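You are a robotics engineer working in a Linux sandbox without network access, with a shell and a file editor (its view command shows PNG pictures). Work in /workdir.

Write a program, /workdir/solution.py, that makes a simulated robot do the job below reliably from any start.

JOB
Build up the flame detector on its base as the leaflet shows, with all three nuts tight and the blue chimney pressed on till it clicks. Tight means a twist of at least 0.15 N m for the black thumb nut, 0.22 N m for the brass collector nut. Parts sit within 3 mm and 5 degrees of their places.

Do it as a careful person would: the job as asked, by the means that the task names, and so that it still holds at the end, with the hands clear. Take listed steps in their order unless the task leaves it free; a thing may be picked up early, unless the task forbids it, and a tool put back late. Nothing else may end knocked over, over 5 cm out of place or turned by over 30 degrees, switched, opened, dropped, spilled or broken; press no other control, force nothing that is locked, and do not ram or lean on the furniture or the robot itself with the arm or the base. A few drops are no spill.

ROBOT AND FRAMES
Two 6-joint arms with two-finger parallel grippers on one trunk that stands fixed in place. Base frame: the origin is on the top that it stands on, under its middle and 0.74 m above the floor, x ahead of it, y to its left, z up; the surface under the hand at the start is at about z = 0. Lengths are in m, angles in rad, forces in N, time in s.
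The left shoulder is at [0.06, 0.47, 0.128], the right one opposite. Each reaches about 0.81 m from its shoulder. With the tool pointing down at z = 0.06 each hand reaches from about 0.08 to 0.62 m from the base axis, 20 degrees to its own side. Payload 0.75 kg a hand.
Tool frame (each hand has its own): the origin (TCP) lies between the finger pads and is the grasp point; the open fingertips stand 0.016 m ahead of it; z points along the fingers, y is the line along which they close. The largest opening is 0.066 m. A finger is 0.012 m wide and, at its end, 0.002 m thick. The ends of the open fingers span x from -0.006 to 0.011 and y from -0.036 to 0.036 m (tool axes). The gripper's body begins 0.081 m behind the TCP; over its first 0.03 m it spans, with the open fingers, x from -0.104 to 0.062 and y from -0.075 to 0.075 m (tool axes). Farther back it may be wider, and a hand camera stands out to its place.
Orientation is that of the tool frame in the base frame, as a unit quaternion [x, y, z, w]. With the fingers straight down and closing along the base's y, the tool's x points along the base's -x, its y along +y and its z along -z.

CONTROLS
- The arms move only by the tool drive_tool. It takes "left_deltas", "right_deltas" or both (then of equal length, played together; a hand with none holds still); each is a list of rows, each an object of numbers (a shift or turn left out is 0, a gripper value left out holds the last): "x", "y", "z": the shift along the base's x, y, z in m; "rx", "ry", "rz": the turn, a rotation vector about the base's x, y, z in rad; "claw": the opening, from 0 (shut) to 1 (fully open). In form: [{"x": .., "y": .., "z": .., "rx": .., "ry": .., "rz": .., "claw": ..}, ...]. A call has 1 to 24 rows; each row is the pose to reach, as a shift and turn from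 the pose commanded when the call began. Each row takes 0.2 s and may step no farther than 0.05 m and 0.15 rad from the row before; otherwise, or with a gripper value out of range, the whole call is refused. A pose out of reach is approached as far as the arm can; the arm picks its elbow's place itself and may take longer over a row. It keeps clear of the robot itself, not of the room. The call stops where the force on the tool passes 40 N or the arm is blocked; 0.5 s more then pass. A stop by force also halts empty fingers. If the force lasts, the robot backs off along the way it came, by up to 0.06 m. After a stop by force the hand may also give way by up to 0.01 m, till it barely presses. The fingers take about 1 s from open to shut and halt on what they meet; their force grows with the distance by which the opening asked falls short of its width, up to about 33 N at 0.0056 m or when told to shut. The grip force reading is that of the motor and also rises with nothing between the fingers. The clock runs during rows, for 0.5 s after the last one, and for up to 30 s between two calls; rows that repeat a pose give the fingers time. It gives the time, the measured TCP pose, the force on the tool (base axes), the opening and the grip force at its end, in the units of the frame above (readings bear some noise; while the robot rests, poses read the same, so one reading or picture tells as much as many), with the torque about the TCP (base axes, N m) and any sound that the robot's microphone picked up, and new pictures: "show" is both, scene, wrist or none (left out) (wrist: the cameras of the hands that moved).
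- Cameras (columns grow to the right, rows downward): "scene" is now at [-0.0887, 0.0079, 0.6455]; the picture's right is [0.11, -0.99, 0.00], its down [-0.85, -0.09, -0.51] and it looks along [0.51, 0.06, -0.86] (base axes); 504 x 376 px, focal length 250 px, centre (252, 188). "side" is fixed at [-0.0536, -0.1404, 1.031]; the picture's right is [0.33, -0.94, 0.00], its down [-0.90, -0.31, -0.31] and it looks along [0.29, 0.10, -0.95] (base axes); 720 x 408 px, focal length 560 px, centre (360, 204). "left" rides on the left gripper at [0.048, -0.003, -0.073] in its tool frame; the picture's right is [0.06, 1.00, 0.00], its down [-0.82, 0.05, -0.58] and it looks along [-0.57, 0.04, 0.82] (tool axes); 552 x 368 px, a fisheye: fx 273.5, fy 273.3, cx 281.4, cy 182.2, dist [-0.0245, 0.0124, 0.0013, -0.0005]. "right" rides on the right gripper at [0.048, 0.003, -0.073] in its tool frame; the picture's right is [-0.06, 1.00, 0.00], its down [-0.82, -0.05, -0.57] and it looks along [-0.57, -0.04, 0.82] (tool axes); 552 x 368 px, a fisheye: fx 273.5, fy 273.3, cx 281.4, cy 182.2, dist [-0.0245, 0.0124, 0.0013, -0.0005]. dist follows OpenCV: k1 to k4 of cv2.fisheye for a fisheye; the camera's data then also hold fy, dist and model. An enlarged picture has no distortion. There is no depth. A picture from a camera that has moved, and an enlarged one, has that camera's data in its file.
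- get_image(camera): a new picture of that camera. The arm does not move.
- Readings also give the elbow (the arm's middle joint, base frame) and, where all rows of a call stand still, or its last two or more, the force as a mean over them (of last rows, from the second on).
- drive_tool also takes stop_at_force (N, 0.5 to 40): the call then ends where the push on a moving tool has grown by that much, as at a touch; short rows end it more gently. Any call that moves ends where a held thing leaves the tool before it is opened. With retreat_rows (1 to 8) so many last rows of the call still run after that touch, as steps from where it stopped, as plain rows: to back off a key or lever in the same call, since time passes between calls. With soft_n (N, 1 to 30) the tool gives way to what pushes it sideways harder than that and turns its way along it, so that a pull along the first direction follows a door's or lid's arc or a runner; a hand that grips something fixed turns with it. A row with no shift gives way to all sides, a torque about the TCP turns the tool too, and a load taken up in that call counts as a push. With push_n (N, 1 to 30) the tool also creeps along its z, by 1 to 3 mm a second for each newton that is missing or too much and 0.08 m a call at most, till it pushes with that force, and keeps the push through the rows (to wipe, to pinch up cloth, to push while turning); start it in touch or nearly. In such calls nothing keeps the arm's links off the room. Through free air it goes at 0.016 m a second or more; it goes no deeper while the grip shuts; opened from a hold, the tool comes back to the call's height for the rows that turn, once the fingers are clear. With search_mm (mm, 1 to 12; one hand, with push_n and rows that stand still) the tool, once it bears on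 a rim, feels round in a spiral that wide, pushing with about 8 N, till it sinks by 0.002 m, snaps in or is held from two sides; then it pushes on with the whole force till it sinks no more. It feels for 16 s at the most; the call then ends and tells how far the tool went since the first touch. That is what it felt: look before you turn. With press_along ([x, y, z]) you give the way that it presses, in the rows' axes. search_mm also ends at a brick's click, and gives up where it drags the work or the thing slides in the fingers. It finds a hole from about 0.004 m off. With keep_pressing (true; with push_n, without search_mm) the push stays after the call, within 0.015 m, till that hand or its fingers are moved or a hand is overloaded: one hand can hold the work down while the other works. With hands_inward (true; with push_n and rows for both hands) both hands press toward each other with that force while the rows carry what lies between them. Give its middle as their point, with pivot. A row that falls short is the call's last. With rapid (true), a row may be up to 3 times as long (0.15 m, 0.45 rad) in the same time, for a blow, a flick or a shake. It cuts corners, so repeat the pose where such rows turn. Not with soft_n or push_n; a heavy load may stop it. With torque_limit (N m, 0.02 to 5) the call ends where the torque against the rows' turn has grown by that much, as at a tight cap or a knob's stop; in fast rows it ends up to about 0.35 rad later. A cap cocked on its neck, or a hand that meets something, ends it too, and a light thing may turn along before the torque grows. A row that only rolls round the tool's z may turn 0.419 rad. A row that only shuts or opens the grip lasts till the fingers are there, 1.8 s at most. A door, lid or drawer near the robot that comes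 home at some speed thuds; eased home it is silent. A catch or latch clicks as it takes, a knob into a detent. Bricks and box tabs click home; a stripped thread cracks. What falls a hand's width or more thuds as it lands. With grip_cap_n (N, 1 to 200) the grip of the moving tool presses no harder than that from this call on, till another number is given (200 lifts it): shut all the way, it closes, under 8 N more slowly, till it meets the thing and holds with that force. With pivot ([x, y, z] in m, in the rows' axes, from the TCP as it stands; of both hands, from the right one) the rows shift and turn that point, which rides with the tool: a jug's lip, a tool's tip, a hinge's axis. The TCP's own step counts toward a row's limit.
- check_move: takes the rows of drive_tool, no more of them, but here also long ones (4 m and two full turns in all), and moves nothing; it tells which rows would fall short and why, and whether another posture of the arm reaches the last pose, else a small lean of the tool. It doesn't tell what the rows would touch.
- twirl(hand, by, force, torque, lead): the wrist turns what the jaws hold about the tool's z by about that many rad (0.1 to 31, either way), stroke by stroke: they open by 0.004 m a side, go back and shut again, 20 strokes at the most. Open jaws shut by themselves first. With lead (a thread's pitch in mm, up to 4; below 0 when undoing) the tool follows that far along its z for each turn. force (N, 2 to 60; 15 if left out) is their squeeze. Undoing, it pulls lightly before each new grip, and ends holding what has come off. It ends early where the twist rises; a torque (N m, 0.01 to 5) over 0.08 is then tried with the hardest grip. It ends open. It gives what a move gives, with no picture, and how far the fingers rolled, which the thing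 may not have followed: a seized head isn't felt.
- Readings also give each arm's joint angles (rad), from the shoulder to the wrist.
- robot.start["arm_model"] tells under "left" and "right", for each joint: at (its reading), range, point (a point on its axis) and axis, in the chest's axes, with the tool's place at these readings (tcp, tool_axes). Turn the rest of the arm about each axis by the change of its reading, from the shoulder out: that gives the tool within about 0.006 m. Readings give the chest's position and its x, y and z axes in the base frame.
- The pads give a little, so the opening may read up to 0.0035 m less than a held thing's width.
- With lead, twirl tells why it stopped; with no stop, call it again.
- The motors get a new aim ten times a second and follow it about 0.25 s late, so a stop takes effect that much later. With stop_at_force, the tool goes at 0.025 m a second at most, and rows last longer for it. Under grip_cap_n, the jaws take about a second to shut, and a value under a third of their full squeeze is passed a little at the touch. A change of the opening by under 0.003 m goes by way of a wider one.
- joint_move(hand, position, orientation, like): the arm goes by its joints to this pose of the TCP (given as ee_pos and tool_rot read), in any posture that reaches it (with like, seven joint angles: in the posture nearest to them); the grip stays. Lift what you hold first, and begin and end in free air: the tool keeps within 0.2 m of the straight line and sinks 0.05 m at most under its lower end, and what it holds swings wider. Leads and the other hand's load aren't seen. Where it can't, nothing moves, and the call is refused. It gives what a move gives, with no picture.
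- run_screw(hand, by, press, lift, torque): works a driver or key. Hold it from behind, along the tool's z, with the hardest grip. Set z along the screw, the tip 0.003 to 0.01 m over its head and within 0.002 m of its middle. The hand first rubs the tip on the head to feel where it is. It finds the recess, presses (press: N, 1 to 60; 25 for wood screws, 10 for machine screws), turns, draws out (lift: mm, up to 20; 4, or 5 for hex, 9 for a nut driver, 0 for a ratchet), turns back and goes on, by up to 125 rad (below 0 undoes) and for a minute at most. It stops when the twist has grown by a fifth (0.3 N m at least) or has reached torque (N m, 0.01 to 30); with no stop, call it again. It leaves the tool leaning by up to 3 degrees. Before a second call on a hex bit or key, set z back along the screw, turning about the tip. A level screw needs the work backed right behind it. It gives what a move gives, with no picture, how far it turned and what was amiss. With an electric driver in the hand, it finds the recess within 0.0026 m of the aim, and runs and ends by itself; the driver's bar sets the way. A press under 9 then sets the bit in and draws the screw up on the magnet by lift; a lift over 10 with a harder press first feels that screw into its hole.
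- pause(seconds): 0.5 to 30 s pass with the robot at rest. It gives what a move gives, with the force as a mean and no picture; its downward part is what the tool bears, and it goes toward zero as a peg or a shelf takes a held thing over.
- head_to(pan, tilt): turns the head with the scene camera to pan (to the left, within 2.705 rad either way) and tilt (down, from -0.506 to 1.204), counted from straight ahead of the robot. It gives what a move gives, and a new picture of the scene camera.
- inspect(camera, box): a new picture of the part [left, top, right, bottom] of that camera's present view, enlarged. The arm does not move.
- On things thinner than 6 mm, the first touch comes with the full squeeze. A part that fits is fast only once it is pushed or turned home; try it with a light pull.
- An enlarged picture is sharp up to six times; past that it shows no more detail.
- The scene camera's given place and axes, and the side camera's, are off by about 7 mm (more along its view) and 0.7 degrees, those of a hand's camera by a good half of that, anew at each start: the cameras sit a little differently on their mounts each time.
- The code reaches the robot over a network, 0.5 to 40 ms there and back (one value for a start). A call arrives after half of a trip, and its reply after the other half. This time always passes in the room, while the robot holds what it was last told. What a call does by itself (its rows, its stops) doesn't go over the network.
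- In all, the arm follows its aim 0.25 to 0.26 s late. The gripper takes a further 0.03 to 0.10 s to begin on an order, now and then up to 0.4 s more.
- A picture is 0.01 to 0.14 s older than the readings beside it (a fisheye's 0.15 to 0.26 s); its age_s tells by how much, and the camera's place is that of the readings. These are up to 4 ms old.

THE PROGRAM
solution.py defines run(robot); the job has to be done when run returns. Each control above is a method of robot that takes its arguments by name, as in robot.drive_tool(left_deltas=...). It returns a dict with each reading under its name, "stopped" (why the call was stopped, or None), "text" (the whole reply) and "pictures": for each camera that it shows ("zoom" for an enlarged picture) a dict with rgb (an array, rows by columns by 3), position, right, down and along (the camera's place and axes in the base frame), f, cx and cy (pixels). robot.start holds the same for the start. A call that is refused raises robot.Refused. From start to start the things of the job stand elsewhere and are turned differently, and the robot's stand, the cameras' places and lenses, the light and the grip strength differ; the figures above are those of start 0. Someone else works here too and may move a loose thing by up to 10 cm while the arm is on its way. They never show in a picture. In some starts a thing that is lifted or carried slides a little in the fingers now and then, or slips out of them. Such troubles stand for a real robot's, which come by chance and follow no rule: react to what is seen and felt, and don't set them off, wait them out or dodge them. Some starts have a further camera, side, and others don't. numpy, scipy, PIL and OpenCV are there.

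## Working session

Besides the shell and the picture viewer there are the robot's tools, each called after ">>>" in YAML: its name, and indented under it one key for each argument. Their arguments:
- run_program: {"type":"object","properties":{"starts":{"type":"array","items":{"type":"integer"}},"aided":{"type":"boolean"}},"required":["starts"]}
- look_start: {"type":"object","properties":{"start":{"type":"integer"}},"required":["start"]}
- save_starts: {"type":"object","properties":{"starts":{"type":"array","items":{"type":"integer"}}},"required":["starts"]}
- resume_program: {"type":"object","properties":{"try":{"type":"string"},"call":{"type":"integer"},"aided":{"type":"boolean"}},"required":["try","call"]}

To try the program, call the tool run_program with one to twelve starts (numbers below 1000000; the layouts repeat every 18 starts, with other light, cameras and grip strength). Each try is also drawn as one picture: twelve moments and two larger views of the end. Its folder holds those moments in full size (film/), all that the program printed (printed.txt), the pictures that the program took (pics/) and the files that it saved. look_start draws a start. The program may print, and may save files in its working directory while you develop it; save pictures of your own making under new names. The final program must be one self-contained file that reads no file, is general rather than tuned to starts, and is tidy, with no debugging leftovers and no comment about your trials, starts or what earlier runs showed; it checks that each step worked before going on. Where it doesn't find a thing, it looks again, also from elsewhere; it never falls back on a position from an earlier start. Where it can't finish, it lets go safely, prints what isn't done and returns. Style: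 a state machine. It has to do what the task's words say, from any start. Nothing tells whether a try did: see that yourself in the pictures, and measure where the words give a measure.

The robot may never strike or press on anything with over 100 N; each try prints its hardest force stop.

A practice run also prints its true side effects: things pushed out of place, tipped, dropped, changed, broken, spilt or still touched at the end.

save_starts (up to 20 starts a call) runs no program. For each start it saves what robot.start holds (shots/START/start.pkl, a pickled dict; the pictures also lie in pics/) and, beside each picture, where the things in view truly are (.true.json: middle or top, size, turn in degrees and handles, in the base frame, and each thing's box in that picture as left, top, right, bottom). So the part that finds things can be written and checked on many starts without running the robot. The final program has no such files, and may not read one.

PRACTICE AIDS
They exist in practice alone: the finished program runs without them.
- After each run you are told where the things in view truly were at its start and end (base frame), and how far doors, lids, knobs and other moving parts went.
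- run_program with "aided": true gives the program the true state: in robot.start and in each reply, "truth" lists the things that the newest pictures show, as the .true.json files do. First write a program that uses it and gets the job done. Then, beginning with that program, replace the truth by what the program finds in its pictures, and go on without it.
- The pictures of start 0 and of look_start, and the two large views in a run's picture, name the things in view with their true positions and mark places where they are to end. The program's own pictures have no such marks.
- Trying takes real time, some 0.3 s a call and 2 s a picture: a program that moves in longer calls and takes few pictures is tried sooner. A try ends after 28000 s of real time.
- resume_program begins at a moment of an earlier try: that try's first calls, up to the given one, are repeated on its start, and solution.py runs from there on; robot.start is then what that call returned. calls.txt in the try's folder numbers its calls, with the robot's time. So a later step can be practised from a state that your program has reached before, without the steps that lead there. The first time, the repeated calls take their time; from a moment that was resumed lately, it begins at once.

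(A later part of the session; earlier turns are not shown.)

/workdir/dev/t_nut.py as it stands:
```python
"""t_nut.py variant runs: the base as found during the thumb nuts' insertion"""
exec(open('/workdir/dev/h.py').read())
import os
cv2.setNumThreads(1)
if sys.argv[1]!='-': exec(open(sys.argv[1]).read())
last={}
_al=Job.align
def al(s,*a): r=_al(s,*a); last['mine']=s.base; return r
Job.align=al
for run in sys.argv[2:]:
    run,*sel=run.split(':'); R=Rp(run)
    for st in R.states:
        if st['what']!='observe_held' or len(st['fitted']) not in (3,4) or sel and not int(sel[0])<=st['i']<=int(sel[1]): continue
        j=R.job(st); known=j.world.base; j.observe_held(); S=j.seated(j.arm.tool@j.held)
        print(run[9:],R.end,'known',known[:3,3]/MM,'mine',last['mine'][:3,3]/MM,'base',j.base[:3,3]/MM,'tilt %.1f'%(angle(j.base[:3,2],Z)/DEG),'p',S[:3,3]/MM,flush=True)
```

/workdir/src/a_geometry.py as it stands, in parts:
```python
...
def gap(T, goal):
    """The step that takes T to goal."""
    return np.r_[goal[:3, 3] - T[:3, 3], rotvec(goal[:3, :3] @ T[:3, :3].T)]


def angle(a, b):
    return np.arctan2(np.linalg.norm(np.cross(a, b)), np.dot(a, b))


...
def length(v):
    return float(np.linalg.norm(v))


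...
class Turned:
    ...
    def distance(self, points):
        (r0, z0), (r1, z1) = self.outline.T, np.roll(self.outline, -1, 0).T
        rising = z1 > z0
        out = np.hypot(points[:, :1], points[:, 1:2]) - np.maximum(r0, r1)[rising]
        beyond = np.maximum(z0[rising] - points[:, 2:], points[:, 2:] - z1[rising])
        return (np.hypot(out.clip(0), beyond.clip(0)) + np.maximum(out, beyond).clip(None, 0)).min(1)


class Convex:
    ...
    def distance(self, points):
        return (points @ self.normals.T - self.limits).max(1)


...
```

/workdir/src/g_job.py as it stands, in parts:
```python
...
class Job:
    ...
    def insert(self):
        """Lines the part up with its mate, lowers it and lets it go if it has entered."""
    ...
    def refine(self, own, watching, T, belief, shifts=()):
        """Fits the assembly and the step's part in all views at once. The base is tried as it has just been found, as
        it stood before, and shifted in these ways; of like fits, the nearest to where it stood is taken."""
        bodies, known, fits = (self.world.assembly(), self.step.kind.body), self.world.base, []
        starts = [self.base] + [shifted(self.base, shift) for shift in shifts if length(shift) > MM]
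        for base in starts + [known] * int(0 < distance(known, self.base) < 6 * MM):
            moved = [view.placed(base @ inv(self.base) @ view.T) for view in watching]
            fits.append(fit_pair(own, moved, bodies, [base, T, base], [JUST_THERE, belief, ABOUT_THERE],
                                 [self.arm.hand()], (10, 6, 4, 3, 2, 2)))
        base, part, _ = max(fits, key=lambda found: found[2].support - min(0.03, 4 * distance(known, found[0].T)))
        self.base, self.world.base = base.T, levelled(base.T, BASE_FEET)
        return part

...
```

```bash
cd /workdir; cat src/d_arm.py; cat dev/build.sh; cat dev/x_centre.py; grep -n "length(gap" src/*.py
```

```text
# ---------------------------------------------------------------------------
# An arm with its gripper and hand camera
# ---------------------------------------------------------------------------

FULL_OPENING = 66 * MM
FINGERTIP = 16 * MM
DOWN = np.diag([-1.0, 1.0, -1.0])
ROW_NAMES = ("x", "y", "z", "rx", "ry", "rz")
JOINT_RANGES = np.array([(-2.9, 2.9), (-1.5, 1.35), (0.4, 2.75), (-1.7, 1.7), (0.25, 2.1), (-2.9, 2.9)])
JOINT_PLAY = np.array([0.022, 0.045, 0.025, 0.025, 0.025, 0.03])
SHOULDER_PLAY = np.array([0, 0.028, 0, 0, 0, 0])
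SHOULDER_LAG = 0.034
SLACK = 15 * MM
STRIDE = 30 * MM
ROLL_STIFFNESS = 6.8

# Sections of a finger in the tool frame (mm): z, least and greatest x, inner and outer y from the pad.
FINGER = np.array([(16, -1.6, 8.4, 0, 1.6), (-10, -10.8, 13.5, 2.5, 13.3),
                   (-50, -25, 22, 6, 32), (-81, -25, 22, 6, 32)])


def fingers(opening):
    """Both fingers in the tool frame: their ends with edges, the rest as a screen."""
    solids = []
    for side in (-1, 1):
        end, middle, root = [[(x, side * (y + opening / 2 / MM), z) for y in (y0, y1) for x in (x1, x0)]
                             for z, x0, x1, y0, y1 in FINGER[:3]]
        solids += [Hull(end + middle, [(0, 1), (0, 2), (1, 5), (2, 6)]), Hull(middle + root)]
    return Body(*solids)


@lru_cache(None)
def hand_points(opening):
    """Points on the gripper's outside, in the tool frame."""
    points = [grid(np.linspace(-104, 62, 12), np.linspace(-75, 75, 11), [-81]),
              grid(np.linspace(-104, 62, 7), np.linspace(-75, 75, 7), [-115]),
              grid([35, 48, 62], [-20, 0, 20], [-68]), grid([-45, 0, 45], [-45, 0, 45], [-150, -200])]
    for z in (16, 13, 10, 6, 2, -3, -10, -18, -28, -39, -52, -66):
        x0, x1, y0, y1 = [np.interp(-z, -FINGER[:, 0], FINGER[:, k]) for k in range(1, 5)]
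        across = np.linspace(y0, y1, 3) + opening / 2 / MM
        points.append(grid(np.linspace(x0, x1, 5), np.r_[across, -across], [z]))
    return np.vstack(points) * MM


class Setback(Exception):
    """A step cannot go on as it was begun."""


class Arm:
    """Poses are those of the true tool: the joint readings corrected by the estimated offsets."""

    def __init__(self, robot, side, sounds):
        self.robot, self.side, self.sounds = robot, side, sounds
        model = robot.start["arm_model"][side]
        shoulder, elbow, wrist, tcp = np.array([model["point"][k] for k in (1, 3, 5)] + [model["tcp"]])
        self.shoulder = shoulder + robot.start["chest position"]
        self.lengths = np.linalg.norm([elbow - shoulder, wrist - elbow, tcp - wrist], axis=1)
        self.offsets = np.zeros(6)
        self.link = np.zeros(3)     # the shift from its frame, while it watches, to the other arm's
        self.note(robot.start)
        self.command = self.forward(self.q)
        self.lens = robot.start["pictures"][side]
        self.mount = inv(self.tool) @ camera_pose(self.lens)

    def forward(self, q):
        upper, fore = about_z(q[0]) @ about_y(q[1]), about_z(q[0]) @ about_y(q[1] + q[2])
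        R = fore @ about_z(q[3]) @ about_y(q[4]) @ about_z(q[5])
        return pose(self.shoulder + np.array([upper[:, 2], fore[:, 2], R[:, 2]]).T @ self.lengths, R)

    def joints(self, T):
        upper, fore, hand = self.lengths
        w = T[:3, 3] - hand * T[:3, 2] - self.shoulder
        bend = np.arccos(np.clip((w @ w - upper ** 2 - fore ** 2) / (2 * upper * fore), -1, 1))
        lean = np.arctan2(np.hypot(w[0], w[1]), w[2]) - np.arctan2(fore * np.sin(bend), upper + fore * np.cos(bend))
        R = (about_z(heading(w)) @ about_y(lean + bend)).T @ T[:3, :3]
        return np.array([heading(w), lean, bend, heading(R[:, 2]), np.arctan2(np.hypot(R[0, 2], R[1, 2]), R[2, 2]),
                         np.arctan2(R[2, 1], -R[2, 0])])

    def leeway(self, q):
        """How far (rad) this posture keeps the joints from the ends of their useful ranges."""
        return min((q - self.offsets - JOINT_RANGES[:, 0]).min(), (JOINT_RANGES[:, 1] - q + self.offsets).min())

    def outward(self, point):
        return heading(point - self.shoulder)

    def note(self, reply):
        def reading(name):
            return reply[f"{self.side}_{name}"]
        self.q = self.joints(pose(reading("ee_pos"), Rotation.from_quat(reading("tool_rot")).as_matrix()))
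        self.opening, self.squeeze = reading("grip_width"), reading("grip_force")
        self.joint_angles = reading("joint angles")
        self.force, self.torque = np.array(reading("contact_force")), np.array(reading("ft_torque"))
        self.sounds.extend(re.findall("snap|click|pop", str(reply.get("heard"))))

    @property
    def tool(self):
        return self.forward(self.q + self.offsets)

    def deltas(self, steps, openings=None):
        """The rows of a call: steps from the present pose, with one opening for all or one for each."""
        rows = [dict(zip(ROW_NAMES, map(float, step))) for step in steps]
        if openings is not None:
            claws = np.broadcast_to(np.clip(np.array(openings) / FULL_OPENING, 0, 1), len(rows))
            rows = [dict(row, claw=float(claw)) for row, claw in zip(rows, claws)]
        return {f"{self.side}_deltas": rows}

    def drive(self, steps, openings=None, **options):
        reply = self.robot.drive_tool(**self.deltas(steps, openings), **options)
        self.note(reply)
        self.command = nudged(self.command, steps[-1])
        if reply["stopped"] or length(gap(self.command, self.forward(self.q))[3:]) > 6 * DEG:
            self.command = self.forward(self.q)
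        if reply["stopped"] and "left the tool" in reply["stopped"]:
            raise Setback("the part slipped out of the fingers")
        return reply

    def line(self, start, goal, pace=STRIDE):
        """Postures along a straight line, with the wrist turning the way its joints allow."""
        q0, q1, shift = self.joints(start), self.joints(goal), (goal - start)[:3, 3]
        count = int(length(shift) / pace) + 1
        while True:
            poses = [pose(start[:3, 3] + share * shift, self.forward(q0 + share * (q1 - q0))[:3, :3])
                     for share in np.linspace(0, 1, count + 1)]
            if max(length(gap(a, b)[3:]) for a, b in zip(poses, poses[1:])) < 0.12:
                return [self.joints(T) for T in poses[1:]]
            count += 1 + count // 5

    def through(self, poses):
        """Postures from here through these poses, with a short rest at each."""
        postures = []
        for start, goal in zip([self.tool, *poses], poses):
            postures += self.line(start, goal) + [self.joints(goal)]
        return postures

    def steps(self, postures):
        return [gap(self.forward(self.q), self.forward(q - self.offsets)) for q in postures]

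    def may_pass(self, poses):
        """Whether the robot, which keeps clear of its own body, would let the hand go through these poses."""
        postures = self.through(poses)
        postures = [postures[k] for k in np.linspace(0, len(postures) - 1, 24).astype(int)]
        return "robot's body" not in self.robot.check_move(**self.deltas(self.steps(postures)))["text"]

    def play(self, postures, opening=None):
        """Moves through free air along these postures, in as many calls as it takes. A call ends at a posture that is
        out of reach; a few such are left out."""
        misses = 0
        while postures and misses < 4:
            count = len(postures) % 22 or 22
            batch = self.line(self.tool, self.forward(postures[0]), 45 * MM) + postures[1:count]
            reply = self.drive(self.steps(batch[:24]), opening)
            if reply["stopped"]:
                raise Setback(f"the {self.side} arm was stopped on its way")
            short = re.search(r"out of reach\D*(\d+)", reply["text"])
            postures = batch[int(short[1]) + 1 if short else 24:] + postures[count:]
            misses += bool(short)

    def run_up(self, goal):
        """The joint offsets from which every joint meets the goal as it will go on moving on the way down."""
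        onward = self.joints(shifted(goal, -2 * MM * Z)) - self.joints(goal)
        moves = np.abs(onward) > 2e-4
        return -np.where(moves, np.sign(onward), 0.8) * np.maximum(np.abs(onward) * 8, JOINT_PLAY)

    def droop(self, goal):
        """How far below the goal the hand may come to rest: the shoulder lags where it has to lift on the way down."""
        return SHOULDER_LAG * length((goal[:3, 3] - self.shoulder)[:2]) * (self.run_up(goal)[1] > 0)

    def approach(self, goal, via=(), straight=0.0, opening=None):
        """Comes down to the goal, the last stretch straight, with the friction and play of all joints taken up."""
        above = shifted(goal, straight * Z)
        q, back = self.joints(above), self.run_up(above)
        if straight and not via:
            via = [shifted(self.tool, (straight + SLACK) * Z)]
        postures = self.through([*via, self.forward(q + back)]) + [q + share * back for share in (0.7, 0.4, 0.15)]
        self.play(postures + self.line(above, goal, 8 * MM) + [self.joints(goal)] * 2, opening)

    def settle(self, goal, within, tries, straight=0.0, point=np.zeros(3)):
        """Repeats the approach until this point of the tool rests at its goal; each try allows a little more.
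        A small miss is partly chance, so only a part of it is made up for."""
        for attempt in range(tries):
            step = gap(self.tool, goal)
            self.approach(nudged(self.tool, step * (0.6 if length(step[:3]) < 2.5 * MM else 1)), straight=straight)
            miss = apply(goal, point) - apply(self.tool, point)
            if self.force[2] > 7:
                raise Setback(f"the {self.side} hand has come down on something")
            if length(miss[:2]) < within * (1 + 0.15 * attempt) and abs(miss[2]) < 2.5 * MM \
                    and length(gap(self.tool, goal)[3:]) < 1.2 * DEG:
                return
        if length(miss[:2]) > 3 * MM or abs(miss[2]) > 6 * MM:
            raise Setback(f"the {self.side} hand does not get to its place")

    def push(self, shift, force):
        """Moves straight on by this shift, or until the hand meets this force."""
        count = int(np.clip(length(shift) / MM, 2, 22))
        steps = [np.r_[shift * min(k, count) / count, 0, 0, 0] for k in range(1, count + 2)]
        return self.drive(steps, stop_at_force=force)

    def rise(self, height, way=Z):
        """Lifts the hand straight. The shoulder takes up its play first, or the other joints would swing the hand."""
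        origin = self.forward(self.q)
        shares = np.linspace(0, 1, min(int(height / (8 * MM)) + 2, 22))
        postures = [self.joints(shifted(origin, way * height * share)) - SHOULDER_PLAY for share in (*shares, 1)]
        self.drive([gap(origin, self.forward(q)) for q in postures])

    def pin_command(self):
        """Commands the pose that is read. A stop leaves the command unknown, and a roll must be about its very axis."""
        T = self.forward(self.q)
        with suppress(self.robot.Refused):
            self.note(self.robot.joint_move(hand=self.side, position=T[:3, 3].tolist(), like=list(self.joint_angles),
                                            orientation=Rotation.from_matrix(T[:3, :3]).as_quat().tolist()))
            self.command = T

    def roll(self, strokes, force=200, sink=0.0):
        """Rolls the wrist alone. For each (opening, angle from here) the fingers are set, then the hand rolls there.
        Gives the twist against a forward roll at the end, from the motors' torque and from the wrist's lag."""
        axis, here, steps, openings = self.command[:3, 2], 0.0, [], []
        for opening, turn in strokes:
            turns = np.linspace(here, turn, int(np.ceil(abs(turn - here) / 0.41)) + 1)
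            steps += [np.r_[axis * sink * (len(steps) + k > 0), axis * a] for k, a in enumerate(turns)]
            openings += [opening] * len(turns)
            here = turn
        if self.drive(steps + steps[-1:] * 2, openings + openings[-1:] * 2, grip_cap_n=force)["stopped"]:
            raise Setback("the hand was stopped while it turned")
        return 0.35 * -self.torque @ axis + 0.65 * ROLL_STIFFNESS * (self.joints(self.command) - self.q)[5]

    def grip(self, opening, force=200):
        self.drive(np.zeros((2, 6)), opening, grip_cap_n=force)

    def look(self, points, margin):
        """An enlarged picture of the hand camera round these points."""
        camera = self.tool @ self.mount
        local = apply(inv(camera), points)
        off_axis = np.arctan2(np.hypot(local[:, 0], local[:, 1]), local[:, 2])
        bent = off_axis * np.polyval([*self.lens["dist"][::-1], 1], off_axis ** 2)
        pixels = self.lens["f"] * (bent / np.hypot(local[:, 0], local[:, 1]))[:, None] * local[:, :2]
        pixels += self.lens["cx"], self.lens["cy"]
        margin *= self.lens["f"] / np.linalg.norm(local, axis=1).mean()
        size = np.array(self.lens["rgb"].shape[1::-1])
        low, high = np.clip(pixels.min(0) - margin, 0, size), np.clip(pixels.max(0) + margin, 0, size)
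        half = np.clip((high - low) / 2, 35, 180)
        centre = np.clip((low + high) / 2, half, size - half)
        reply = self.robot.inspect(camera=self.side, box=[int(v) for v in (*(centre - half), *(centre + half))])
        return View(reply["pictures"]["zoom"], camera)

    def hand(self, opening=None):
        return fingers(self.opening if opening is None else opening), self.tool

    def find_fingers(self):
        """Corrects the camera's place on the hand by where it sees the fingertips."""
        body, T = self.hand()
        view = self.look(apply(T, grid([-0.02, 0.015], [-0.6 * self.opening, 0.6 * self.opening], [0.01])), 8 * MM)
        found = locate(view, body, nearer_and_farther(view, T, (0.9, 0.95, 1, 1.05, 1.1)), 14 * MM,
                       Belief(6 * MM, 0.1 * DEG), peaks=1)
        if found.support > 0.6:
            self.mount = inv(found.T) @ view.T
        return found.support > 0.6
#!/bin/bash
# build.sh [extras...] : src + extras + trace hooks + recorder
cd /workdir; cat src/[a-g]_*.py "$@" dev/hooks.py dev/record.py > solution.py; python3 -m py_compile solution.py && wc -l solution.py


# ---- dev only: experiment with a tube left off-centre on purpose ----
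_X={}
_obs_tube,_centre,_press=Job.observe_tube,Job.centre,Job.press
def _mode(j): return _X.setdefault('mode',(0,1,2,0,2)[int(abs(j.robot.start['pictures']['scene']['rgb'].sum()))%5])
def observe_tube(j):
    off=_obs_tube(j)
    if _mode(j) and not _X.get('done'): off-=_X.setdefault('bias',0.7*MM*j.arm.tool[:3,1])@j.arm.tool[:3,1]
    return off
def centre(j):
    print('MODE',_mode(j),_X.get('done')); r=_centre(j); _X['done']=True; return r
def press(j):
    r=_press(j); print('clicked',j.clicked,j.sounds)
    if _mode(j)==1 and not j.clicked and not _X.get('crept'):
        _X['crept']=True
        for k in range(3):
            j.straddle(); arm=j.arm; arm.grip(0)
            for _ in range(8):
                if j.clicked and arm.force[2]>12 or arm.force[2]>CLICK_FORCE: break
                arm.push(-5*MM*Z,CLICK_FORCE)
            for _ in range((1,3,0)[k]): arm.note(j.robot.pause(seconds=30))
            for _ in range(5*(k==2)): arm.roll([(0,0.4),(0,-0.4),(0,0)])
            arm.drive([np.r_[0.3*MM*max(0.0,arm.force[2])*Z,0,0,0]]*2)
            j.let_go(j.thing.T); print('creep',k,j.clicked,j.sounds)
            if j.clicked: break
    return r
Job.observe_tube,Job.centre,Job.press=observe_tube,centre,press
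src/d_arm.py:113:        if reply["stopped"] or length(gap(self.command, self.forward(self.q))[3:]) > 6 * DEG:
src/d_arm.py:126:            if max(length(gap(a, b)[3:]) for a, b in zip(poses, poses[1:])) < 0.12:
src/d_arm.py:189:                    and length(gap(self.tool, goal)[3:]) < 1.2 * DEG:
src/g_job.py:92:        if not self.calibrated or length(gap(base, world.base)[:3]) > 8 * MM or abs(gap(base, world.base)[5]) > 4 * DEG:
src/g_job.py:383:        near = length(gap(arm.tool, goal)[:2]) < 0.015 and length(gap(arm.tool, goal)[3:]) < 0.2
src/g_job.py:413:                if length(gap(planned, thing.T)[:3]) < 11 * MM and length(gap(planned, thing.T)[3:]) < 12 * DEG:
src/g_job.py:425:        if length(gap(arm.tool, goal)[:3]) > 0.03:
src/g_job.py:623:            guesses = [T for T in (watched.T, known) if length(gap(T, watched.T)[3:]) < 3.5 * DEG]
src/g_job.py:624:            mine = Fit(guesses[-1] if length(gap(known, watched.T)[:3]) < 15 * MM else watched.T, watched.support)
src/g_job.py:627:        if mine.support < SEEN or watching and length(gap(mine.T, watched.T)[3:]) > 6 * DEG:
```

```bash
cd /workdir; python3 - <<'E'
import sys,re
sys.path.insert(0,'/workdir/dev'); from ed import *
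sub('a_geometry.py','''def angle(a, b):
''','''def apart(T, U):
    return length(T[:3, 3] - U[:3, 3])


def askew(T, U):
    return length(gap(T, U)[3:])


def angle(a, b):
''')
for f in ('d_arm.py','g_job.py','e_plan.py','f_scene.py','c_vision.py'):
    s=open('src/'+f).read()
    arg=r'((?:[^()]|\([^()]*\))*)'
    s2=re.sub(r'length\(gap\('+arg+r'\)\[:3\]\)',r'apart(\1)',s)
    s2=re.sub(r'length\(gap\('+arg+r'\)\[3:\]\)',r'askew(\1)',s2)
    s2=s2.replace('distance(known, ','apart(known, ')
    open('src/'+f,'w').write(s2)
E
grep -n "apart\|askew" src/*.py; python3 dev/unused.py; awk 'length>120' src/*.py; OMP_NUM_THREADS=1 timeout 500 python3 dev/t_nut.py - 020_start109:0:220
```

```text
src/a_geometry.py:72:def apart(T, U):
src/a_geometry.py:76:def askew(T, U):
src/d_arm.py:113:        if reply["stopped"] or askew(self.command, self.forward(self.q)) > 6 * DEG:
src/d_arm.py:126:            if max(askew(a, b) for a, b in zip(poses, poses[1:])) < 0.12:
src/d_arm.py:189:                    and askew(self.tool, goal) < 1.2 * DEG:
src/f_scene.py:204:            apart = all(length(thing.middle - other.middle) > 14 * MM
src/f_scene.py:207:            if world.missing(kind) and apart and not sunk and taken[inside].sum() < 0.5 * inside.sum():
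src/g_job.py:92:        if not self.calibrated or apart(base, world.base) > 8 * MM or abs(gap(base, world.base)[5]) > 4 * DEG:
src/g_job.py:383:        near = length(gap(arm.tool, goal)[:2]) < 0.015 and askew(arm.tool, goal) < 0.2
src/g_job.py:413:                if apart(planned, thing.T) < 11 * MM and askew(planned, thing.T) < 12 * DEG:
src/g_job.py:425:        if apart(arm.tool, goal) > 0.03:
src/g_job.py:623:            guesses = [T for T in (watched.T, known) if askew(T, watched.T) < 3.5 * DEG]
src/g_job.py:624:            mine = Fit(guesses[-1] if apart(known, watched.T) < 15 * MM else watched.T, watched.support)
src/g_job.py:627:        if mine.support < SEEN or watching and askew(mine.T, watched.T) > 6 * DEG:
src/g_job.py:639:        for base in starts + [known] * int(0 < apart(known, self.base) < 6 * MM):
src/g_job.py:643:        base, part, _ = max(fits, key=lambda found: found[2].support - min(0.03, 4 * apart(known, found[0].T)))
unused []
undefined set()
nearly_from_the_top 1188 {'arm'}
edges 258 {'eye'}
edges 308 {'eye', 'spacing'}
109 143 known [245.6 -39.9   4. ] mine [248.5 -39.1   1.1] base [249.1 -39.2   4.1] tilt 0.5 p [  9.  -45.9  73.5]
109 148 known [249.1 -39.2   4. ] mine [248.4 -39.3   1.8] base [248.4 -39.7   3. ] tilt 1.5 p [  7.9 -48.9  59.7]
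109 155 known [248.4 -39.2   4. ] mine [248.2 -39.4   1.9] base [248.1 -40.2   3.4] tilt 1.6 p [  7.5 -48.9  53.1]
109 161 known [248.3 -39.4   4. ] mine [247.8 -39.2   1.1] base [247.9 -39.2   2.8] tilt 1.2 p [ 10.9 -45.9  86.5]
109 166 known [247.9 -39.2   4. ] mine [248.1 -39.2   2.7] base [247.9 -39.9   3. ] tilt 1.5 p [  7.3 -49.9  56.1]
109 172 known [247.9 -39.9   4. ] mine [248.2 -39.9   1.8] base [248.3 -39.9   2.5] tilt 0.1 p [  8.5 -46.4  56.8]
109 178 known [248.1 -39.8   4. ] mine [245.6 -41.6   0.7] base [245.6 -41.7   3.2] tilt 1.1 p [ 14.5 -43.2  85.7]
109 183 known [245.7 -41.6   4. ] mine [245.7 -41.8   0.5] base [245.5 -42.4   3.1] tilt 1.5 p [  6.8 -49.3  56.3]
109 205 known [245.7 -41.7   4. ] mine [244.9 -47.8   2.1] base [244.6 -48.8   3. ] tilt 0.5 p [ 12.  -42.2  74.1]
109 210 known [244.6 -48.8   4. ] mine [244.5 -48.7   2.4] base [244.4 -48.9   2.8] tilt 0.5 p [  7.3 -48.2  59.6]
109 218 known [244.4 -48.9   4. ] mine [244.3 -48.4   1.6] base [244.5 -48.8   2.9] tilt 0.6 p [  8.  -48.4  54.3]
```

```bash
cd /workdir; cat dev/hooks.py; cat dev/tr.sh; cat dev/t_tube.py | head -60
```

```text
# ---- dev only: trace ----
import traceback as _tb, pickle as _pickle, time as _time
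np.set_printoptions(precision=1,suppress=True,linewidth=250)
_trace=open('trace.txt','w'); _job=[None]; _last={}; _states=[]
def _n(): return len(_job[0].robot.log)-1
def _say(*a): print(_n(),*a,file=_trace,flush=True)
def _draw(view,items,screens=()):
    im=view.rgb[:,:,::-1].copy()
    for k,(body,T) in enumerate(items):
        _,px,n=outline(view,body,T,[*screens,*items[:k],*items[k+1:]],step=5)
        if len(px)==0: continue
        off,cl=nearest_edges(view,px,n,2)
        for p,o,c in zip(px,off,cl): cv2.circle(im,(int(p[0]*16),int(p[1]*16)),12,(0,255,0) if c>0.4 and abs(o)<1 else (0,0,255),-1,cv2.LINE_AA,4)
    return im
def _save(name,ims): cv2.imwrite('%04d_%s.jpg'%(_n(),name),np.hstack([cv2.resize(i,(440,440),interpolation=cv2.INTER_AREA) for i in ims]),[1,85])
def _true(j,name,near):
    for n,kw,r in j.robot.log[::-1]:
        T=[t for t in r.get('truth') or [] if t['name']==name]
        if T:
            t=min(T,key=lambda t:length(np.array(t['centre'])-near)); return np.array(t['centre']),t['yaw'],t['tilt']
        if n=='drive_tool': return None
def _tr(j,near=None):
    t=_true(j,j.step.kind.name,j.arm.tool[:3,3] if near is None else near); b=_true(j,'detector base',0)
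    if t is None or b is None: return ''
    B=pose([*b[0][:2],0.004],about_z((b[1]+90)*DEG))
    return 'TRUE %s yaw %d tilt %d base %s %d'%(apply(inv(B),t[0])/MM-j.step.kind.middle[2]/MM*Z,t[1]-b[1],t[2],b[0][:2]/MM,b[1])
def _wrap(cls,name,after,before=None):
    f=getattr(cls,name)
    def g(self,*a,**k):
        pre=None
        try: pre=before(self,*a,**k) if before else None
        except Exception: _say('HOOK',_tb.format_exc()[-300:])
        try: r=f(self,*a,**k)
        except (ValueError,IndexError,TypeError,AttributeError,KeyError): _say('EXC',name,_tb.format_exc()[-700:]); raise
        try: after(self,r,pre,*a,**k)
        except Exception: _say('HOOK',_tb.format_exc()[-300:])
        return r
    g.__name__=name; setattr(cls,name,g)
def _pp(T): return 'p %s tilt %.1f yaw %.1f'%(T[:3,3]/MM,angle(T[:3,2],Z)/DEG,heading(T[:3,0])/DEG)
def _t(j): return [r['t'] for n,k,r in j.robot.log if 't' in r][-1]
def _dump(j,what):
    th=lambda t:None if t is None else (t.kind.name,t.T.copy(),t.caught)
    _states.append(dict(i=_n(),what=what,side=j.arm.side,link=j.other.link,base=j.base,wbase=j.world.base,held=j.held,thing=th(j.thing),fitted=[th(t) for t in j.world.fitted],loose=[th(t) for t in j.world.loose],
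        boards=[(b is HOUSING_BOARD,T) for b,T in j.world.boards],backdrop=(j.world.backdrop.ys,j.world.backdrop.xs),corr=j.scene.correction,fast=j.fast,tries=j.tries,in_line=j.in_line,setbacks=list(j.setbacks),
        arms=[{k:v for k,v in a.__dict__.items() if k not in('robot','lens')} for a in j.arms]))
_wrap(Job,'__init__',lambda j,r,p,robot:_job.__setitem__(0,j))
for _s in('survey','calibrate','choose','search','pick','carry','hover','insert','set_down','check','screw','centre','loosen','press','recover','finish','give_up'):
    _wrap(Job,_s,lambda *a:None,lambda j,_s=_s:(_say('==',_s.upper(),len(j.world.fitted),j.arm.side,'t',_t(j)),_dump(j,_s)))
_wrap(Job,'solve_offsets',lambda j,r,p,s,b:len(s) in(4,8) and _say('offsets',j.arms[0].offsets/DEG,j.arms[1].offsets/DEG,'base',j.world.base[:2,3]/MM,round(heading(j.world.base[:3,0])/DEG,1)))
_locate=locate
def locate(view,body,guesses,radius,belief,screens=(),*a,**k):
    f=_locate(view,body,guesses,radius,belief,screens,*a,**k); _last['loc0']=_last.get('loc'); _last['loc']=(view,body,f,screens); return f
_fit_pair=fit_pair
def fit_pair(own,watching,bodies,poses,*a):
    r=_fit_pair(own,watching,bodies,poses,*a)
    if 'pair' not in _last or r[2].support>_last['pair'][3][2].support+0.02: _last['pair']=(own,[v.placed(r[2].T@inv(poses[2])@v.T) for v in watching],bodies,r)
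    return r
def _parts(sc,r,p,view,kinds,screens=(),caught=False):
    w=sc.world; j=_job[0]; im=view.rgb[:,:,::-1].copy(); s=''
    for b,T in w.robot+w.fixtures()+[(t.kind.body,t.T) for t in w.loose]:
        for q in outline(view,b,T,step=3)[1]: cv2.circle(im,(int(q[0]),int(q[1])),1,(0,255,0),-1)
    cv2.imwrite('%04d_scene.jpg'%_n(),im,[1,80])
    for t in w.loose:
        if t.kind in kinds:
            tt=_true(j,t.kind.name,t.middle); s+=' %s %s %.0f'%(t.kind.name.split()[-1][:4],((t.middle-(tt[0] if tt else 0))/MM).round().astype(int),angle(t.T[:3,2],Z)/DEG)+('/%d'%tt[2] if tt else '?')
    _say('parts',s,'MISSING' if any(w.missing(k) for k in kinds) else '',[k.name for k in kinds if w.missing(k)])
_wrap(Scene,'find_parts',_parts)
def _examined(j,r,T,rough):
    v,b,f,sc=_last['loc']; _save('exam',[_draw(v,[(b,f.T)],sc)]); m=apply(f.T,j.thing.kind.middle); t=_true(j,j.thing.kind.name,m)
    _say('exam',j.thing.kind.name,r,'%.2f'%f.support,'mid',m/MM,'tilt %.0f'%(angle(f.T[:3,2],Z)/DEG),'moved',(m-apply(T,j.thing.kind.middle))/MM,*(('err',(m-t[0])/MM,'tilt',t[2]) if t else ()))
_wrap(Job,'examine',_examined,lambda j,rough:(_dump(j,'examine%d'%rough),j.thing.T)[1])
def _planned(p,r,t0,step,thing):
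    g=r[1]
    _say('plan %.1f'%r[0],*((g.arm.side,'lean %.0f'%(angle(g.held[:3,2],-Z)/DEG),'tool',g.tool(thing.T)[:3,2].round(2).tolist(),'open %.0f'%(g.opening/MM)) if g else ()),'cpu %.1f'%(_time.process_time()-t0))
_wrap(Planner,'plan',_planned,lambda *a:_time.process_time())
def _held(j): return 'held %s axis %s'%(apply(j.held,j.thing.kind.waist)/MM,j.held[:2,2]/DEG)
def _carried(j,r,h):
    v,b,f,sc=_last['loc']; _save('held',[_draw(v,[(b,j.arm.tool@j.held)],sc)]); _say('in hand %.2f'%f.support,_held(j),'change',gap(h,j.held)[:3]/MM,gap(h,j.held)[3:]/DEG,'w %.1f'%(j.arm.opening/MM))
_wrap(Job,'carry',_carried,lambda j:j.held)
def _viewed(j,r,p,f): _last.update(views=r,sup=[]); _last.pop('pair',None)
_wrap(Job,'take_views',_viewed)
_wrap(Job,'find_assembly',lambda j,r,p,*a:_last['sup'].append(round(float(r.support),2)))
def _shot(j,name):
    if 'pair' in _last:
        own,watching,bodies,r=_last['pair']; _last['sup'].append(tuple(round(float(f.support),2) for f in r[:2]))
        _save(name,[_draw(v,[(bodies[0],r[0].T),(bodies[1],r[1].T)],[j.arm.hand()]) for v in own+watching])
    else: _save(name,[v.rgb[:,:,::-1] for v in sum(_last['views'],[])])
_wrap(Job,'refine',lambda j,r,p,*a:_shot(j,'obs' if j.held is not None else 'placed'))
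def _observed(j,r,h):
    T=j.arm.tool@j.held; _say('obs',_last['sup'],_pp(j.seated(T)),'change',gap(h,j.held)[:3]/MM,gap(h,j.held)[3:]/DEG,_tr(j))
_wrap(Job,'observe_held',_observed,lambda j:(_dump(j,'observe_held'),j.held)[1])
def _placed(j,r,p):
    if 'pair' not in _last: _shot(j,'placed')
    _say('placed',_last['sup'],'NONE' if r is None else _pp(j.seated(r)),_tr(j,j.target(j.step.seat[2,3])[:3,3]))
_wrap(Job,'observe_placed',_placed,lambda j:_dump(j,'observe_placed'))
def _settled(a,r,n,goal,within,tries,straight=0,point=np.zeros(3)):
    _say('  settle calls',_n()-n,'miss',(apply(goal,point)-apply(a.tool,point))/MM,gap(a.tool,goal)[3:]/DEG)
_wrap(Arm,'settle',_settled,lambda *a,**k:_n())
def _extra(r): return [l[:90] for l in r['text'].split('\n') if l.strip() and not l.startswith(('left_','right_','chest','head','t:','left joints','right joints','stops so'))]
_wrap(Arm,'push',lambda a,r,T,shift,force:_say('  push',shift/MM,'went',gap(T,a.tool)[:3]/MM,'F',a.force,'w %.1f'%(a.opening/MM),_extra(r),_tr(_job[0])),lambda a,*x:a.tool)
_wrap(Arm,'rise',lambda a,r,T,h,way=Z:_say('  rise %.0f'%(h/MM),'went',gap(T,a.tool)[:3]/MM,'w %.1f'%(a.opening/MM),_extra(a.robot.log[-1][2])),lambda a,*x:a.tool)
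def _rolled(a,r,p,strokes,force=200,sink=0):
    j=_job[0]; _say('  roll',[(round(o/MM),round(float(t),2)) for o,t in strokes],'M %.2f'%r,'w %.1f'%(a.opening/MM),'tcp',j.seated(a.tool)[:3,3]/MM,'F',a.force,'g %.0f'%a.squeeze,_extra(a.robot.log[-1][2]),_tr(j))
_wrap(Arm,'roll',_rolled)
_wrap(Job,'tighten',lambda j,r,p,span,idle,place:_say('  tighten rolled %.2f'%r,'fast',j.fast,'idle %.2f'%idle))
_print=print
def print(*a,**k):
    if 'file' not in k and _job[0] is not None: _print(_n(),'##',*a,file=_trace,flush=True)
    if 'file' in k or 'is done' not in str(a[0]): _print(*a,**k)
_wrap(Arm,'may_pass',lambda a,r,t0,poses:r or _say('  GUARD',a.robot.log[-1][2]['text'][:150],'wall %.1f'%(_time.time()-t0)),lambda *a:_time.time())
def _tubed(j,r,p):
    v,b,f,sc=_last['loc']; n=_last['loc0'][2]; _save('tube',[_draw(v,[(BRASS_NUT.body,n.T),(b,f.T)],[j.arm.hand()])])
    e=(inv(n.T)@f.T)[:3,3]; w=n.T[:3,:3]@(e*[1,1,0]); a=j.arm
    _say('  tube off %.2f'%(r/MM),'raw y %.2f x %.2f'%(w@a.tool[:3,1]/MM,w@a.tool[:3,0]/MM),'xy',(w[:2]/MM).round(2).tolist(),'above %.1f'%(e[2]/MM-34),'sup %.2f %.2f'%(n.support,f.support),'top in tool',apply(inv(a.tool)@n.T,34*MM*Z)/MM)
_wrap(Job,'observe_tube',_tubed,lambda j:_dump(j,'observe_tube'))
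_wrap(Arm,'grip',lambda a,r,p,o,force=200:(a.opening<22*MM and _job[0].step.clamps or _extra(a.robot.log[-1][2])) and _say('  grip %.2f'%(o/MM),'w %.1f g %.1f'%(a.opening/MM,a.squeeze),_extra(a.robot.log[-1][2])))
#!/bin/bash
# tr.sh run from to [grep -v pattern]
awk -v a=$2 -v b=$3 '$1+0>=a && $1+0<=b' /workdir/runs/$1/trace.txt | sed 's/  */ /g; s/\[ /[/g; s/ \]/]/g; s/ base \[[^]]*\] -*[0-9]*//; s/stopped in row \([0-9]*\) ([a-z]* hand): the force on the tool changed[^]]*/stop\1/; s/ \[\]//; s/-0\.\([] ]\)/0\1/g; s/\.\([] ]\)/\1/g' | grep -Ev "${4:-^$}" | cut -c1-${W:-190}
exec(open('/workdir/dev/h.py').read())
import re
np.set_printoptions(precision=2)
ims=[]
for run in sys.argv[1:]:
    R=Rp(run); H=[m for n,k,r in R.LOG for m in re.findall(r'heard: (.*)',r.get('text','')) if m in('snap','pop')]
    P=[s for s in R.states if s['what']=='observe_placed' and len(s['fitted'])==8]
    out=''
    for st in (P[0],P[-1]):
        j=R.job(st); keep={}
        f=Job.refine
        def g(self,own,watching,*a,**k): keep['v']=own,watching; return f(self,own,watching,*a,**k)
        j.refine=g.__get__(j)
        T=j.observe_placed()
        if T is None: out+=' NONE'; continue
        own,watching=keep['v']; tube=j.base@STEPS[6].seat
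        tube=pose(T[:3,3]+T[:3,2]*((tube-T)[:3,3]@T[:3,2]),T[:3,:3])
        res=[]
        for v in (own[-1],watching[-1]):
            nut=fit([v],BRASS_NUT.body,T,Belief(1*MM,0.4*DEG),[j.arm.hand(),(TUBE.body,tube)],(6,4,3,2,2))
            U=nut.T@inv(T)@tube; sc=[j.arm.hand(),(BRASS_NUT.body,nut.T),(HOUSING.body,j.base@STEPS[2].seat)]
            top=Body(Turned([(4.8,55,0),(6,55,0),(6,64.2),(5.4,65),(4.8,65)]))
            fd=locate(v,top,[U],1.5*MM,Belief(np.array([1,1,0.05])*MM,0.05*DEG,point=65*MM*Z),sc)
            e=apply(fd.T,65*MM*Z)-apply(U,65*MM*Z); along=unit((v.eye-U[:3,3])*[1,1,0]); cross=np.cross(Z,along)
            res.append((e@cross/MM,e@along/MM,fd.support,nut.support,e[:2]/MM))
            if st is P[-1] and v is own[-1]: ims.append(draw(v,[(BRASS_NUT.body,nut.T),(top,fd.T)],[j.arm.hand()]))
        out+=' | h %.1f own cross %5.2f along %5.2f (%.2f %.2f) %s  wat %5.2f %s'%(j.seated(T)[2,3]/MM,*res[0],res[1][0],res[1][4])
    print(run,H[-1:],'%.2f'%length(res[0][4]),out,flush=True)
sheet(ims[:6],3,552)
```

```bash
cd /workdir; sed -i '204s/apart = /alone = /; 207s/and apart and/and alone and/' src/f_scene.py; sed -n 200,210p src/f_scene.py; for r in 100 101 102 103 104 105 106 107 108 109; do echo "== $r"; awk '/== CENTRE/{p=1} /== SCREW/{p=0} p' runs/020_start$r/trace.txt | grep -E "tube off|CENTRE|grip|push" | awk '{ if ($2=="tube") printf "%s ", $4; else if ($2=="grip") {if ($3<20) printf "(g%s) ", $3} else if ($2=="push") printf "|push| "; else printf "\nCENTRE "; }'; echo; done
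```

```text
        others = self.doubted + [Thing(thing.kind, world.base @ thing.T) for thing in world.fitted]

        def accept(kind, found):
            thing, inside = Thing(kind, kind.upright(found.T), caught), view.covered(kind.body, found.T, 4)
            alone = all(length(thing.middle - other.middle) > 14 * MM
                        for other in world.loose + [other for other in others if other.kind is kind])
            sunk = world.assembly().distance(apply(inv(world.base), thing.points)).min() < -6 * MM
            if world.missing(kind) and alone and not sunk and taken[inside].sum() < 0.5 * inside.sum():
                world.loose.append(thing)
                taken[inside] = True
        kinds = [kind for kind in kinds if world.missing(kind)]
== 100

CENTRE 0.31 |push| 0.33 (g18.53) 0.32 (g15.85) 0.33 (g15.66) 0.33 (g15.59) 0.32 (g13.09) 0.31 (g12.44) 0.14 (g12.00) 0.06 0.50 |push| 0.48 (g17.83) 0.49 (g15.27) 0.48 (g14.34) 0.10 0.12 
== 101

CENTRE -0.60 |push| -0.58 (g18.55) -0.59 (g18.22) 0.16 -0.55 |push| -0.58 (g17.32) -0.07 0.03 
== 102

CENTRE 0.57 |push| 0.60 0.58 0.20 (g19.65) -0.20 -0.71 |push| -0.75 (g17.25) -0.71 (g17.33) -0.27 (g16.59) -0.26 (g17.14) -0.31 (g18.62) -0.14 (g17.00) -0.14 (g13.91) -0.10 -0.11 
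== 103

CENTRE -1.00 |push| -1.00 (g18.81) -0.57 (g18.76) -0.18 (g18.94) -0.17 -0.16 -0.17 -0.16 (g18.74) -0.17 (g19.86) -0.15 (g16.52) -0.15 (g17.65) -0.16 (g17.93) -0.16 -0.47 |push| -0.47 (g18.63) -0.27 (g17.72) -0.34 -0.36 (g19.74) -0.81 -0.81 -0.81 -0.27 |push| -0.28 (g18.96) -0.26 (g19.38) -0.26 -0.25 (g18.19) -0.26 (g18.58) -0.19 (g18.16) -0.19 (g17.59) -0.16 (g18.37) -0.13 (g17.63) -0.11 -0.52 |push| -0.53 -0.54 -0.49 -0.49 -0.55 -0.56 -0.60 -0.06 -0.59 |push| -0.58 (g19.43) -0.59 -0.85 -0.88 -0.85 (g18.74) -0.84 -0.17 -0.82 |push| -0.82 -0.84 -0.82 -0.83 -0.86 -0.85 
CENTRE -0.32 |push| -0.33 (g18.20) -0.02 -0.56 |push| -0.57 (g18.82) -0.56 -0.56 -0.57 -0.57 -0.56 -0.57 -0.01 -0.56 |push| -0.56 (g18.75) -0.03 -0.12 
== 104

CENTRE -0.15 -0.45 |push| -0.49 -0.19 -0.20 -0.20 -0.05 -0.26 |push| -0.26 (g17.66) -0.26 (g18.26) -0.20 (g17.32) -0.21 -0.19 -0.07 -0.02 
== 105

CENTRE 0.44 |push| 0.46 (g17.95) 0.46 (g16.72) 0.47 (g13.92) 0.31 (g13.19) 0.31 (g12.44) 0.32 (g12.00) 0.32 (g12.00) 0.28 (g12.00) 0.27 0.41 |push| 0.37 (g18.29) 0.36 (g15.31) 0.36 (g14.39) 0.07 0.29 |push| 0.31 (g16.12) 0.30 (g15.14) 0.31 (g12.80) 0.31 (g13.47) 0.31 (g12.00) 0.29 (g12.00) 0.32 (g12.00) 0.29 (g12.00) 0.28 (g12.00) 0.27 0.19 0.27 |push| 0.28 (g16.39) 0.28 (g15.38) 0.28 (g13.51) 0.27 (g12.60) 0.28 (g12.00) 0.43 (g12.00) 0.58 (g12.00) 0.55 (g12.00) 0.57 0.23 |push| 0.20 (g18.25) 0.20 (g15.50) 0.20 (g15.96) 0.20 (g15.10) 0.18 (g14.62) -0.20 0.57 |push| 0.59 (g18.19) 0.58 (g16.27) 0.48 (g16.92) 0.48 (g15.61) 0.41 (g12.61) 0.04 0.16 
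== 106

CENTRE 0.06 -0.58 |push| -0.60 (g17.49) 0.32 0.09 0.34 |push| 0.35 (g19.69) 0.34 (g18.15) -0.78 0.09 -0.77 |push| -0.79 (g18.23) 0.24 0.12 0.26 |push| 0.26 (g18.75) 0.26 (g17.68) 0.26 (g16.76) -0.62 
CENTRE 0.19 -0.52 |push| -0.55 (g18.48) 0.32 0.15 0.34 |push| 0.36 (g19.84) 0.33 (g18.94) 0.34 (g19.18) -0.32 0.15 -0.32 |push| -0.34 (g17.33) 0.36 0.16 0.38 |push| 0.39 (g19.41) 0.28 (g17.57) 0.28 (g16.32) -0.86 
CENTRE 0.15 -0.71 |push| -0.73 (g19.70) -0.32 (g19.96) 0.11 0.13 
== 107

CENTRE -0.14 0.25 |push| 0.26 (g17.67) 0.25 (g15.84) 0.25 (g14.94) 0.23 (g14.22) 0.14 (g13.42) 0.14 (g12.00) -0.63 0.09 -0.62 |push| -0.64 (g19.26) -0.15 (g19.27) 0.04 0.09 
== 108

CENTRE 0.04 0.72 |push| 0.73 (g17.42) 0.72 (g13.44) 0.28 (g12.00) 0.27 (g12.00) 0.25 0.25 0.25 0.25 0.25 0.25 0.06 0.25 |push| 0.27 (g17.45) 0.25 (g15.14) 0.26 (g14.37) 0.27 (g13.28) 0.26 (g12.00) 0.21 (g12.00) 0.18 (g12.00) 0.20 (g12.00) 0.27 (g12.00) 0.22 (g12.00) 0.21 0.09 0.21 |push| 0.24 (g19.00) 0.22 (g17.90) 0.24 (g17.51) 0.23 (g16.65) 0.24 (g15.99) 0.24 (g15.29) 0.15 (g14.81) 0.11 0.09 
== 109

CENTRE 0.21 |push| 0.23 0.22 (g18.30) -0.19 0.32 |push| 0.31 (g19.21) 0.31 (g17.59) 0.31 (g16.56) -0.10 -0.18 
```

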